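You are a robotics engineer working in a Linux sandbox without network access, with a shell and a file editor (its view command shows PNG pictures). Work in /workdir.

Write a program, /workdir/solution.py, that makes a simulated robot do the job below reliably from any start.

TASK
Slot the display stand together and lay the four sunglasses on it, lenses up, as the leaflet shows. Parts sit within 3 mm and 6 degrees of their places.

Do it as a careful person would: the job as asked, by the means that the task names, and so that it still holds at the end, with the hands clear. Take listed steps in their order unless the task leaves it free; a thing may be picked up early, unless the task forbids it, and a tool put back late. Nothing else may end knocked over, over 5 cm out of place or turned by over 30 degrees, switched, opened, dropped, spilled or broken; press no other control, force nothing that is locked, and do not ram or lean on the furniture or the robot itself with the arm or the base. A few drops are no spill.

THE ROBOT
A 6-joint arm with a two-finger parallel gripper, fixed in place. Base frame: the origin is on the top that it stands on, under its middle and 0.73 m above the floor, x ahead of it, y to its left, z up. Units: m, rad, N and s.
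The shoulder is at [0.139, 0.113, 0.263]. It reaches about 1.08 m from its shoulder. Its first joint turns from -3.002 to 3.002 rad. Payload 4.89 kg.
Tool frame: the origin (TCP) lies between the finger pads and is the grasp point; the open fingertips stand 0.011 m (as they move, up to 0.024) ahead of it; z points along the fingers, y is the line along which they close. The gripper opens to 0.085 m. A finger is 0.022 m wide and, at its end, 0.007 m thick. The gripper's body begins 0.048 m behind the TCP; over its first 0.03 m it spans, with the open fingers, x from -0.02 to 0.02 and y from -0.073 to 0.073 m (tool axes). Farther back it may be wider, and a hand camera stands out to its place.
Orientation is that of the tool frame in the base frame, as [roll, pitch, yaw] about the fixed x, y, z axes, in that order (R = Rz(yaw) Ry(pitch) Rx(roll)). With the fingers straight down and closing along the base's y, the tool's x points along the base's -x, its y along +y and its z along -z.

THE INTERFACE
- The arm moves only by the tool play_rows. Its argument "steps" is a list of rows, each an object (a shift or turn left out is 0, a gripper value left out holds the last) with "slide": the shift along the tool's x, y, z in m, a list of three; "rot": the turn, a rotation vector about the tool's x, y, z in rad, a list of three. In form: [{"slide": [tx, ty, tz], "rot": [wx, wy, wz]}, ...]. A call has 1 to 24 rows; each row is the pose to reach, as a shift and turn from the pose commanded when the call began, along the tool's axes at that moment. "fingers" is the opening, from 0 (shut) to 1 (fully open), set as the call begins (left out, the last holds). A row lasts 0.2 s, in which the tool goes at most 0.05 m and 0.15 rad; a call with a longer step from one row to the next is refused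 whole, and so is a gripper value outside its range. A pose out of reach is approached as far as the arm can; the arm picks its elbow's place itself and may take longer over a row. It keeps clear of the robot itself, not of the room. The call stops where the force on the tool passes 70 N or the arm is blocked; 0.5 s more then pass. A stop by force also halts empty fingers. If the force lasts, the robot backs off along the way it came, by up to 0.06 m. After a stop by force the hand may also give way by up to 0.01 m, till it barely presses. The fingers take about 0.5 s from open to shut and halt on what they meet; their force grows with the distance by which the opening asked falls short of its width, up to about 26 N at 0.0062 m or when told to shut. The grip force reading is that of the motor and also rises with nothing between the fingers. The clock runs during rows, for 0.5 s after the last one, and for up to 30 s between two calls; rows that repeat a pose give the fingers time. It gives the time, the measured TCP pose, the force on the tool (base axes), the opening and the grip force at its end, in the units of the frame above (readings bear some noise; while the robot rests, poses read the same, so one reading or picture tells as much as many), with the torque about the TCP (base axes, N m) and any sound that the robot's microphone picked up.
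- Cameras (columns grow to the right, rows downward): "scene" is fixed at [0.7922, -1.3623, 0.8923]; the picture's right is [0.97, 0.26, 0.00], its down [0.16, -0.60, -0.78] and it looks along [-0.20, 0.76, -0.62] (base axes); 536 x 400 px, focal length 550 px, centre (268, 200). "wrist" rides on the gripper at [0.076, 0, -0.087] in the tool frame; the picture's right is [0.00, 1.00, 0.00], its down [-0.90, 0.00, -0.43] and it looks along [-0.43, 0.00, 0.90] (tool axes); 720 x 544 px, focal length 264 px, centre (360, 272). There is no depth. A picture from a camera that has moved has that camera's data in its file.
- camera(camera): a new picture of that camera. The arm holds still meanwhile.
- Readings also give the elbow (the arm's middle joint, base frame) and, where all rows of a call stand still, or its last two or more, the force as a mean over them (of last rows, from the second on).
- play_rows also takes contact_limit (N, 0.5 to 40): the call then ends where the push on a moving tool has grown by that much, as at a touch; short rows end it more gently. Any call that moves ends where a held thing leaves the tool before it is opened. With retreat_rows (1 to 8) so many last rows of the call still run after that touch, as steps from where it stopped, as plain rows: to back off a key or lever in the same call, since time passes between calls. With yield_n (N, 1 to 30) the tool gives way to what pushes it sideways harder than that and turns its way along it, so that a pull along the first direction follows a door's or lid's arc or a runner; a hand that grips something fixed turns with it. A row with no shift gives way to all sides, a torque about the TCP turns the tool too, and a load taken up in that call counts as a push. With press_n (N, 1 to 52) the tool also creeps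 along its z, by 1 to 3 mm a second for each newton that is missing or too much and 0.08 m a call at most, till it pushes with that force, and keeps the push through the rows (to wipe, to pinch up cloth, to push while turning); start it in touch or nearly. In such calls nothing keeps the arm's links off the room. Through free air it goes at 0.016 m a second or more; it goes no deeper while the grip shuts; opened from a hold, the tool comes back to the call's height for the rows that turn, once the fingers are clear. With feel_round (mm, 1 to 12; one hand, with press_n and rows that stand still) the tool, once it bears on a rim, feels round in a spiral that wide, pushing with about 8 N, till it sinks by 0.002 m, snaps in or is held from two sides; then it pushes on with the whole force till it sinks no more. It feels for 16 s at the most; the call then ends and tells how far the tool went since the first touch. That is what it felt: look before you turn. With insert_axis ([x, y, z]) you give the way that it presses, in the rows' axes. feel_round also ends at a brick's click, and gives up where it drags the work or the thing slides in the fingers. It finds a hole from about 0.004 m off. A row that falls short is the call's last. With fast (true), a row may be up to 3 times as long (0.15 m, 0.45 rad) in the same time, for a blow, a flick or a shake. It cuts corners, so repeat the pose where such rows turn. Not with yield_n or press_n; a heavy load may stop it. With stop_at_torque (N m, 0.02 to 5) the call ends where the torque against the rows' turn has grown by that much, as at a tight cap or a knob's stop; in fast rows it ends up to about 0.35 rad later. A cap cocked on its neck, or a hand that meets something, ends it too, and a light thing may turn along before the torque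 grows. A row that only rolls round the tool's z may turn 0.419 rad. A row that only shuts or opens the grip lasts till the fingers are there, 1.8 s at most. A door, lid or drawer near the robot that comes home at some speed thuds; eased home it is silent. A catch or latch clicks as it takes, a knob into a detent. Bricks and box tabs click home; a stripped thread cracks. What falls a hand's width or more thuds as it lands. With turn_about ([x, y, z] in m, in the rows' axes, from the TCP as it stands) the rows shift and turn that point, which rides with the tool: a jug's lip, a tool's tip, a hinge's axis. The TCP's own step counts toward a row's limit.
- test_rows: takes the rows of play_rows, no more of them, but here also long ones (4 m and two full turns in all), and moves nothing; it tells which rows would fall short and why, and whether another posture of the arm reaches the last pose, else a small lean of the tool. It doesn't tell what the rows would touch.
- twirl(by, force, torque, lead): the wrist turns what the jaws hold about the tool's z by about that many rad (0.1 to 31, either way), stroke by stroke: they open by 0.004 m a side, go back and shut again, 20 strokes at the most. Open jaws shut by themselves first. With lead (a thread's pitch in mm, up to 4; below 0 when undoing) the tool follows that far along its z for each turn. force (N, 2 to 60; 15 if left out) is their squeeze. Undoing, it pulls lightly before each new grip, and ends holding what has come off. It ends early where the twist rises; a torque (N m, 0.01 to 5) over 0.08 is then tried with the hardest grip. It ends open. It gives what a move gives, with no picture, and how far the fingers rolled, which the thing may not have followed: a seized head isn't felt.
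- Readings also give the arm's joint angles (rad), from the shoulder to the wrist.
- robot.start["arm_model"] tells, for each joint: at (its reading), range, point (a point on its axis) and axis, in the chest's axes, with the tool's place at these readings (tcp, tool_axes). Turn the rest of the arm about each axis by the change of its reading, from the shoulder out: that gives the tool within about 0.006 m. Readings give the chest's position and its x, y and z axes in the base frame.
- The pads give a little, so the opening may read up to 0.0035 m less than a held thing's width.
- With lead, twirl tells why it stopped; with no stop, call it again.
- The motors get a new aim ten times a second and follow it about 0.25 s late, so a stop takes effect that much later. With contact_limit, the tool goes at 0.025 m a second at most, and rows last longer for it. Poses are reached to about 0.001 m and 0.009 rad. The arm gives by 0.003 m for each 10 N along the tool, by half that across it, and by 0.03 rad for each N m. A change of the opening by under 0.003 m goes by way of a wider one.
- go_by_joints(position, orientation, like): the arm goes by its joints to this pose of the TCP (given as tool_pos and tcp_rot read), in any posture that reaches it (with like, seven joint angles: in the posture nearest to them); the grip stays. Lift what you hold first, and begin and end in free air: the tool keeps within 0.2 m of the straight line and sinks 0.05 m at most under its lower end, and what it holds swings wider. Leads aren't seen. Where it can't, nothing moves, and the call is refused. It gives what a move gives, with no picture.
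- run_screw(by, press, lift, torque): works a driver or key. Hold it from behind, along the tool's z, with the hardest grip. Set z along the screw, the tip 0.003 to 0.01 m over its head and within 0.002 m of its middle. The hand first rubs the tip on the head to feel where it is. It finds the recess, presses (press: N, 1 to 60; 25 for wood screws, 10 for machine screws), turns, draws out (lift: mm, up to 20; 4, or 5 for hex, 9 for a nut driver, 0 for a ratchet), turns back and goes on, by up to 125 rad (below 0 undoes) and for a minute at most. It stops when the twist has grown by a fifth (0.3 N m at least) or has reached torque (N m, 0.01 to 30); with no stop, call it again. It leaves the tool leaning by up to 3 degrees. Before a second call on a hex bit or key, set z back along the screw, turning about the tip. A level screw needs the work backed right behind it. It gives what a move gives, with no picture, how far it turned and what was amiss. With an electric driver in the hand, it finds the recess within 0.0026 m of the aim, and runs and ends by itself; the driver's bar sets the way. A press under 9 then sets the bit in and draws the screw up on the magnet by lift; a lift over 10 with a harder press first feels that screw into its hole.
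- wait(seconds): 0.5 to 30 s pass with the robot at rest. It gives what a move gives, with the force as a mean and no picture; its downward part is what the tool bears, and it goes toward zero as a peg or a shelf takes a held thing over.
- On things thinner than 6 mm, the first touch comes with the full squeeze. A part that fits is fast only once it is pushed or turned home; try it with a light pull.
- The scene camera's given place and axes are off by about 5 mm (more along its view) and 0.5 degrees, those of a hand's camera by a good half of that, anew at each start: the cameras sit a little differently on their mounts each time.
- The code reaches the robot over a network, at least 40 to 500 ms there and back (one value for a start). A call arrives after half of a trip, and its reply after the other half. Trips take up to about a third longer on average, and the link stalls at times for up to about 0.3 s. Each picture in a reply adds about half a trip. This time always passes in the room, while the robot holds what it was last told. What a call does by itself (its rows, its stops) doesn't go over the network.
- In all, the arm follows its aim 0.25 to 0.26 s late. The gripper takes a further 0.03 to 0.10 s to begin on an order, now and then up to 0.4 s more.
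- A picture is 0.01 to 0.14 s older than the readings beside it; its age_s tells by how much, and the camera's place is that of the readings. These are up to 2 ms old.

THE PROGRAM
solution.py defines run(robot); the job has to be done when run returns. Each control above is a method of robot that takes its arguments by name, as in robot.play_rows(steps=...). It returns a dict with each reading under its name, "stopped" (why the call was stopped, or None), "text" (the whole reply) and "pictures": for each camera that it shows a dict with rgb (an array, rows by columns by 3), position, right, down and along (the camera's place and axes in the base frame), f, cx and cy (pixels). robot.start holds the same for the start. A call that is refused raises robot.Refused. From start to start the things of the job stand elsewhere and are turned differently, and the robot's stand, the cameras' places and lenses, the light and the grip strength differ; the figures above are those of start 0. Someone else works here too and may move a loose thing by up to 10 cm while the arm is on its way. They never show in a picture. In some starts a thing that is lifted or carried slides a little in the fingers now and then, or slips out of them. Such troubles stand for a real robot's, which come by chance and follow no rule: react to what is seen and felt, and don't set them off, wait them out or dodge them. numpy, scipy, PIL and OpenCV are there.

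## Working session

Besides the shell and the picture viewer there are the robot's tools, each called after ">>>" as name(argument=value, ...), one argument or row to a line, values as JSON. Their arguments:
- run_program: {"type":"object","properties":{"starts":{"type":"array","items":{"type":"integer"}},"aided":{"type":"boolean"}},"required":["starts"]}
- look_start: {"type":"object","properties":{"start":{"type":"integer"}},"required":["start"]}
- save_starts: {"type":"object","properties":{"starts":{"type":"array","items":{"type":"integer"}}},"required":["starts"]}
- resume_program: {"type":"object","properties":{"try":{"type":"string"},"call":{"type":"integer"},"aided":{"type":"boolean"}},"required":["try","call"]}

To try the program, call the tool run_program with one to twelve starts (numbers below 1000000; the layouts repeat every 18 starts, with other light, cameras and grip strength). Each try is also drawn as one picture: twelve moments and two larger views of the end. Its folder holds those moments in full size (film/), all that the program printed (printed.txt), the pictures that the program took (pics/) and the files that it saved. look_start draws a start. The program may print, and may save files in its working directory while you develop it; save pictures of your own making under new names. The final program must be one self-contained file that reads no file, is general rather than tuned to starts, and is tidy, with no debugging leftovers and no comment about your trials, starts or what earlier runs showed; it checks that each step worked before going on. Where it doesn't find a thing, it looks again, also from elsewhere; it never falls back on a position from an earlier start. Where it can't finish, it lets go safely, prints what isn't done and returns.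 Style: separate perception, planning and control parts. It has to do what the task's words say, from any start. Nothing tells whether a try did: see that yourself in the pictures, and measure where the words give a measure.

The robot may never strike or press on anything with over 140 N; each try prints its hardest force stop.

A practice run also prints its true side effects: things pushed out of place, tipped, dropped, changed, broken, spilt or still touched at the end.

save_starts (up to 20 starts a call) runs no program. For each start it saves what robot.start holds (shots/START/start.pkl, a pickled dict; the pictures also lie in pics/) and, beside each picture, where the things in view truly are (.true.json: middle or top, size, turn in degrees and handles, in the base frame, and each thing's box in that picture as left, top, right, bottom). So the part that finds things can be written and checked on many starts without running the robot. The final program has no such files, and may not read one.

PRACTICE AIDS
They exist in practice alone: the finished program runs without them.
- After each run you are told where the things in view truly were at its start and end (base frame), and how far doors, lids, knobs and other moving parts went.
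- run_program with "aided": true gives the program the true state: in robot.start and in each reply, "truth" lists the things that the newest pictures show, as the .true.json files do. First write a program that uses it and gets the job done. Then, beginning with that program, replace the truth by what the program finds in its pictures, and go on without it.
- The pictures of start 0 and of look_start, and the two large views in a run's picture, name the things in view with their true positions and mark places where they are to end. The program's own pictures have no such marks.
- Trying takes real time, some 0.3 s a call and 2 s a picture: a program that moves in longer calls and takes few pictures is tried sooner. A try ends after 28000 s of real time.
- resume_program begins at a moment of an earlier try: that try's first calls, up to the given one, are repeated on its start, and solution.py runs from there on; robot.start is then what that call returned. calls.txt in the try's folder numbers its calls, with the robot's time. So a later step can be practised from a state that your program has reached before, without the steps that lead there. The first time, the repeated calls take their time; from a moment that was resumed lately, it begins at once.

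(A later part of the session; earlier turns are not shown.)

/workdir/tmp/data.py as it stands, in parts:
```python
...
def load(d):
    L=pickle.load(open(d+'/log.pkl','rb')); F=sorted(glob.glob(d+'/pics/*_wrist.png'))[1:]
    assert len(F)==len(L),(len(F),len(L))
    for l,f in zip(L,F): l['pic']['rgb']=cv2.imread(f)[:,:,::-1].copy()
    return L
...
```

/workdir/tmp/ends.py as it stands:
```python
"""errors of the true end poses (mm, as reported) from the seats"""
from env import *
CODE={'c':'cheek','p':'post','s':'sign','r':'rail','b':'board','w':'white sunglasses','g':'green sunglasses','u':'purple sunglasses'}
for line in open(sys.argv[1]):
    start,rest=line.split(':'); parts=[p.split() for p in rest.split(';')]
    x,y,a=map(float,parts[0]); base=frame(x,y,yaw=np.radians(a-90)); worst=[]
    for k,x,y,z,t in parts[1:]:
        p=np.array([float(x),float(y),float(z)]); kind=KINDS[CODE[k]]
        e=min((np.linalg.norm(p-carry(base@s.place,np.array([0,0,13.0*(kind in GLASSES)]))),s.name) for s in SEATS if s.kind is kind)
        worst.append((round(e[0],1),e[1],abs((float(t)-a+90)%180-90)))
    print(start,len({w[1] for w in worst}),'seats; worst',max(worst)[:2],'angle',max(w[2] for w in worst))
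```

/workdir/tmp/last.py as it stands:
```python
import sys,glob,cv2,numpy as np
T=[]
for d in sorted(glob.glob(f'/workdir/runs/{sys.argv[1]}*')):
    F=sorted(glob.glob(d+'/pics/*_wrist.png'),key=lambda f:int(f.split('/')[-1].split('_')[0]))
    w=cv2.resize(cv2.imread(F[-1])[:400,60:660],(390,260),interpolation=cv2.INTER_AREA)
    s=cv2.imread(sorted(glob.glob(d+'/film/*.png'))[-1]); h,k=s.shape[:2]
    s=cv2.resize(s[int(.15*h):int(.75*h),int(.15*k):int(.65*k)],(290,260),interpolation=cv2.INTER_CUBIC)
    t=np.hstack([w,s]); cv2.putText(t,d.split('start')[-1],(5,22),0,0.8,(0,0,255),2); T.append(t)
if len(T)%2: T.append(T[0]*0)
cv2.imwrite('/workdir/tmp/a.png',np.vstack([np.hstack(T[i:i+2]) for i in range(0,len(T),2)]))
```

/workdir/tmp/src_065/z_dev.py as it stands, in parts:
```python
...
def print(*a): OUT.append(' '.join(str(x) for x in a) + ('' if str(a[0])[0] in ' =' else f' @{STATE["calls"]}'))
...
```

```bash
cd /workdir/tmp; cat > e067.txt <<'EOF'
152:439 -440 90;c 449 -390 57 90;p 306 -368 76 90;c 449 -490 57 90;p 307 -512 76 90;s 307 -440 172 90;r 507 -440 60 90;b 351 -440 107 90;w 541 -439 57 89;r 380 -440 104 90;b 414 -440 85 90;g 477 -440 79 89;r 570 -440 38 90;b 541 -440 41 90;u 415 -440 101 89;r 444 -440 82 90
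153:410 -434 87;c 422 -385 57 87;p 280 -356 76 88;c 418 -485 57 87;p 273 -500 76 87;s 277 -428 172 87;r 477 -437 60 88;b 322 -430 107 88;w 511 -439 57 87;r 351 -432 104 88;b 385 -433 85 88;g 449 -436 79 88;r 540 -440 38 88;b 511 -439 41 88;u 386 -434 101 88;r 414 -435 82 88
1000:363 -394 91;c 371 -344 57 91;p 228 -326 76 91;c 374 -444 57 91;p 232 -470 76 91;s 230 -398 172 91;r 304 -396 104 92;b 275 -397 107 92;w 464 -393 57 91;r 368 -395 82 92;b 338 -395 85 92;g 401 -394 79 91;r 494 -391 38 92;b 464 -392 41 92;u 338 -397 101 91;r 431 -393 60 92
2003:461 -435 94;c 468 -384 57 94;p 324 -372 76 94;c 475 -484 57 94;p 334 -516 76 94;s 329 -444 172 -86;r 529 -430 60 95;b 437 -437 85 95;w 562 -428 57 93;r 403 -439 104 95;b 374 -441 107 95;g 500 -433 79 95;r 592 -426 38 95;b 563 -428 41 95;u 438 -437 101 95;r 466 -434 82 95
3010:374 -380 86;c 387 -331 57 86;p 247 -298 76 86;c 380 -430 57 86;p 236 -441 76 86;s 241 -369 172 85;r 378 -380 82 86;b 286 -373 107 85;w 475 -388 57 85;r 315 -375 104 86;b 349 -378 85 86;g 412 -383 79 85;r 504 -390 38 86;b 475 -387 41 86;u 350 -378 101 86;r 441 -385 60 86
4019:461 -434 94;c 468 -384 57 94;p 324 -372 76 94;c 475 -484 57 94;p 334 -515 76 94;s 329 -444 172 94;r 529 -430 60 94;b 437 -436 85 94;w 561 -428 57 93;r 403 -439 104 95;b 374 -440 107 94;g 500 -432 79 93;r 592 -426 38 94;b 563 -428 41 94;u 437 -438 101 94;r 466 -434 82 94
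5031:409 -434 87;c 421 -385 57 87;p 279 -356 76 87;c 417 -484 57 87;p 273 -500 76 88;s 276 -428 172 87;r 477 -437 60 88;b 322 -430 107 88;w 510 -439 57 87;r 351 -432 104 88;b 384 -433 85 88;g 447 -437 79 88;r 540 -440 38 88;b 510 -439 41 88;u 384 -434 101 87;r 414 -434 82 88
6044:399 -421 91;c 407 -371 57 91;p 265 -351 76 91;c 409 -470 57 91;p 267 -495 76 91;s 266 -423 172 91;r 340 -422 104 91;b 311 -422 107 91;w 500 -418 57 90;r 403 -421 82 91;b 373 -421 85 91;g 436 -420 79 90;r 529 -418 38 91;b 500 -419 41 91;u 373 -421 101 91;r 466 -419 60 91
EOF
python3 ends.py e067.txt; python3 last.py 067
```

```text
152 15 seats; worst (np.float64(1.2), 'white sunglasses') angle 1.0
153 15 seats; worst (np.float64(1.4), 'purple sunglasses') angle 1.0
1000 15 seats; worst (np.float64(2.6), 'purple sunglasses') angle 1.0
2003 15 seats; worst (np.float64(1.6), 'purple sunglasses') angle 1.0
3010 15 seats; worst (np.float64(1.7), 'sign') angle 1.0
4019 15 seats; worst (np.float64(2.3), 'purple sunglasses') angle 1.0
5031 15 seats; worst (np.float64(1.4), 'second post') angle 1.0
6044 15 seats; worst (np.float64(1.5), 'purple sunglasses') angle 1.0
```

View /workdir/tmp/a.png

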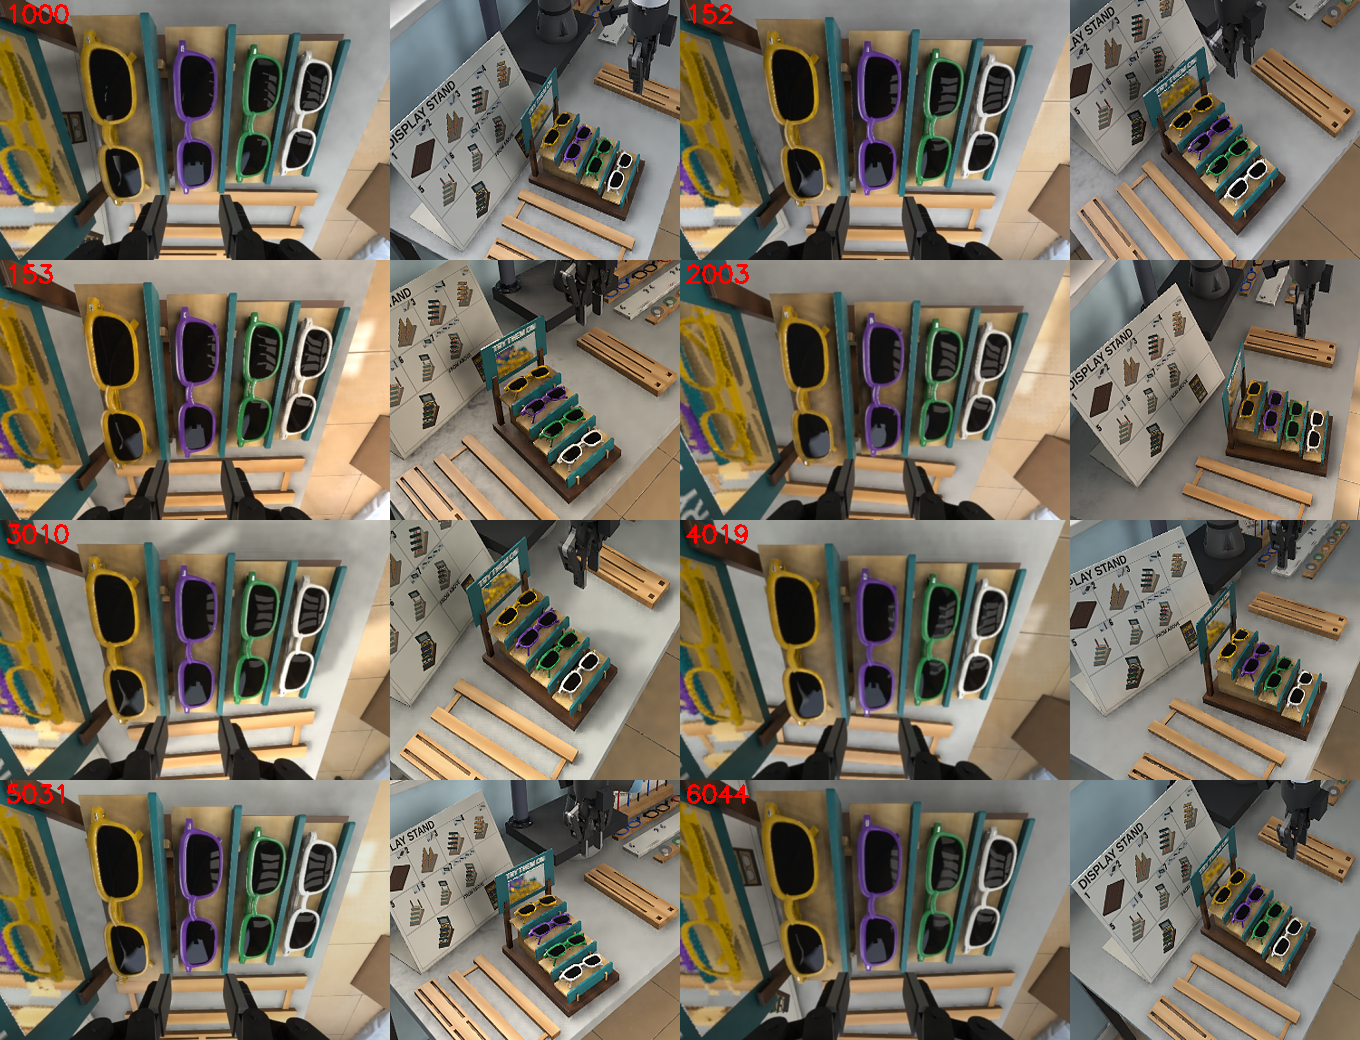

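```bash
cd /workdir/tmp; python3 - <<'EOF'
import glob,json,cv2,numpy as np
d='/workdir/runs/067_start2003'
F=sorted(glob.glob(d+'/pics/*_wrist.png'),key=lambda f:int(f.split('/')[-1].split('_')[0]))
rows=[]
for f in F:
    j=json.load(open(f[:-4]+'.json')); p=np.array(j['position'])*1000
    rows.append((f,p,np.array(j['along'])))
# pictures taken high over the sign's seat, and the checks of the sign
pick=[f for f,p,a in rows if np.linalg.norm(p[:2]-(329,-444))<130 and p[2]>315]
print([f.split('/')[-1][:3] for f in pick])
pick=pick[-9:]
T=[]
for f in pick:
    t=cv2.resize(cv2.imread(f),(440,332),interpolation=cv2.INTER_AREA); cv2.putText(t,f.split('/')[-1][:3],(5,22),0,0.8,(0,0,255),2); T.append(t)
while len(T)%3: T.append(T[0]*0)
cv2.imwrite('a.png',np.vstack([np.hstack(T[i:i+3]) for i in range(0,len(T),3)]))
EOF
cmp /workdir/solution.py clean_065.py && echo same
```

```text
['004', '022', '316', '440', '502', '510', '570', '624', '639', '721', '796']
same
```

View /workdir/tmp/a.png

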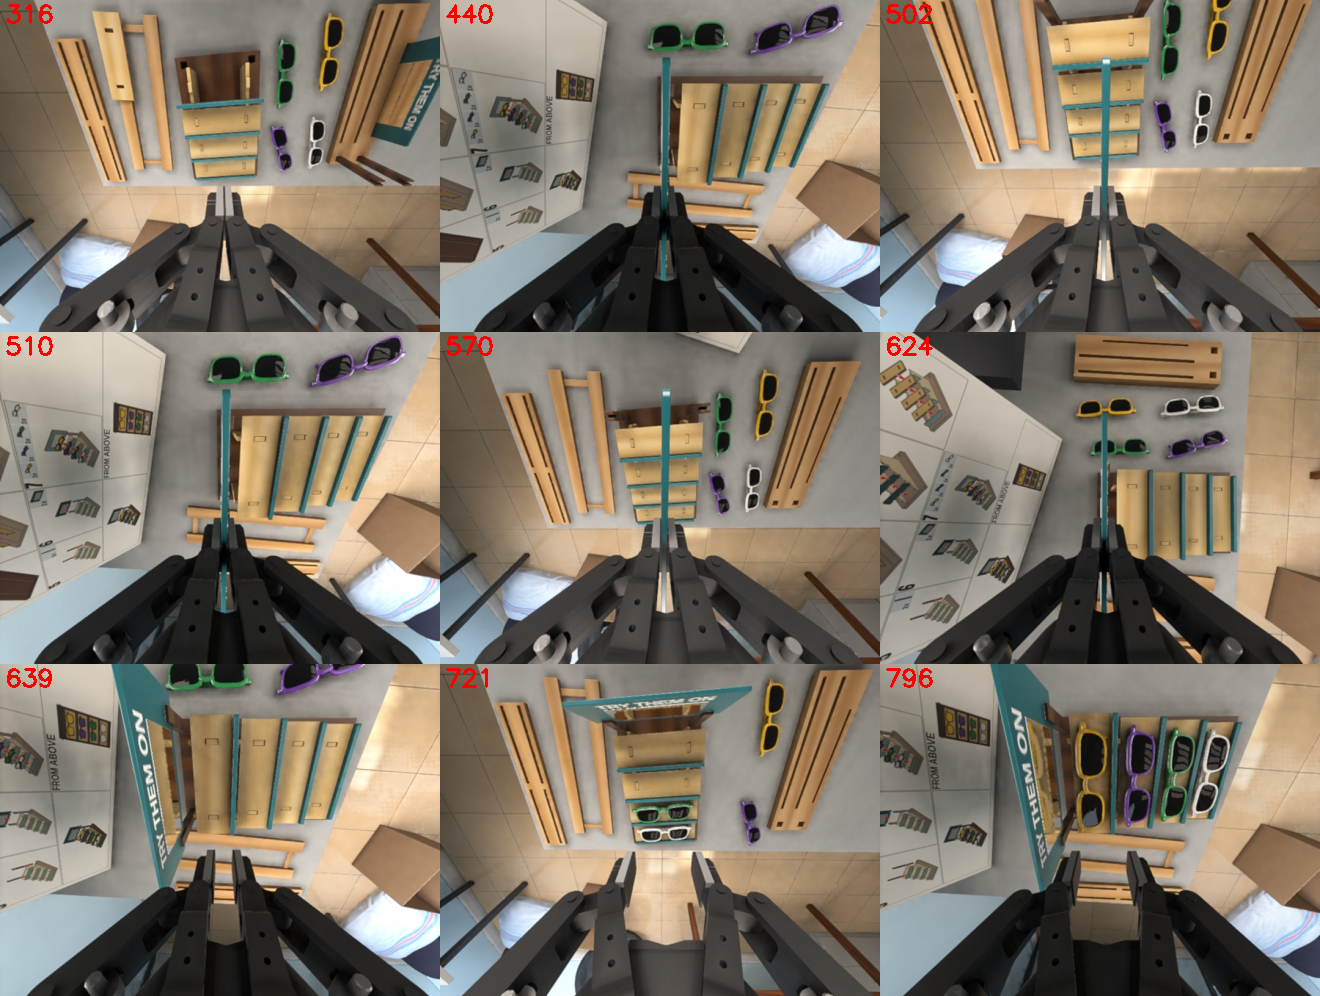

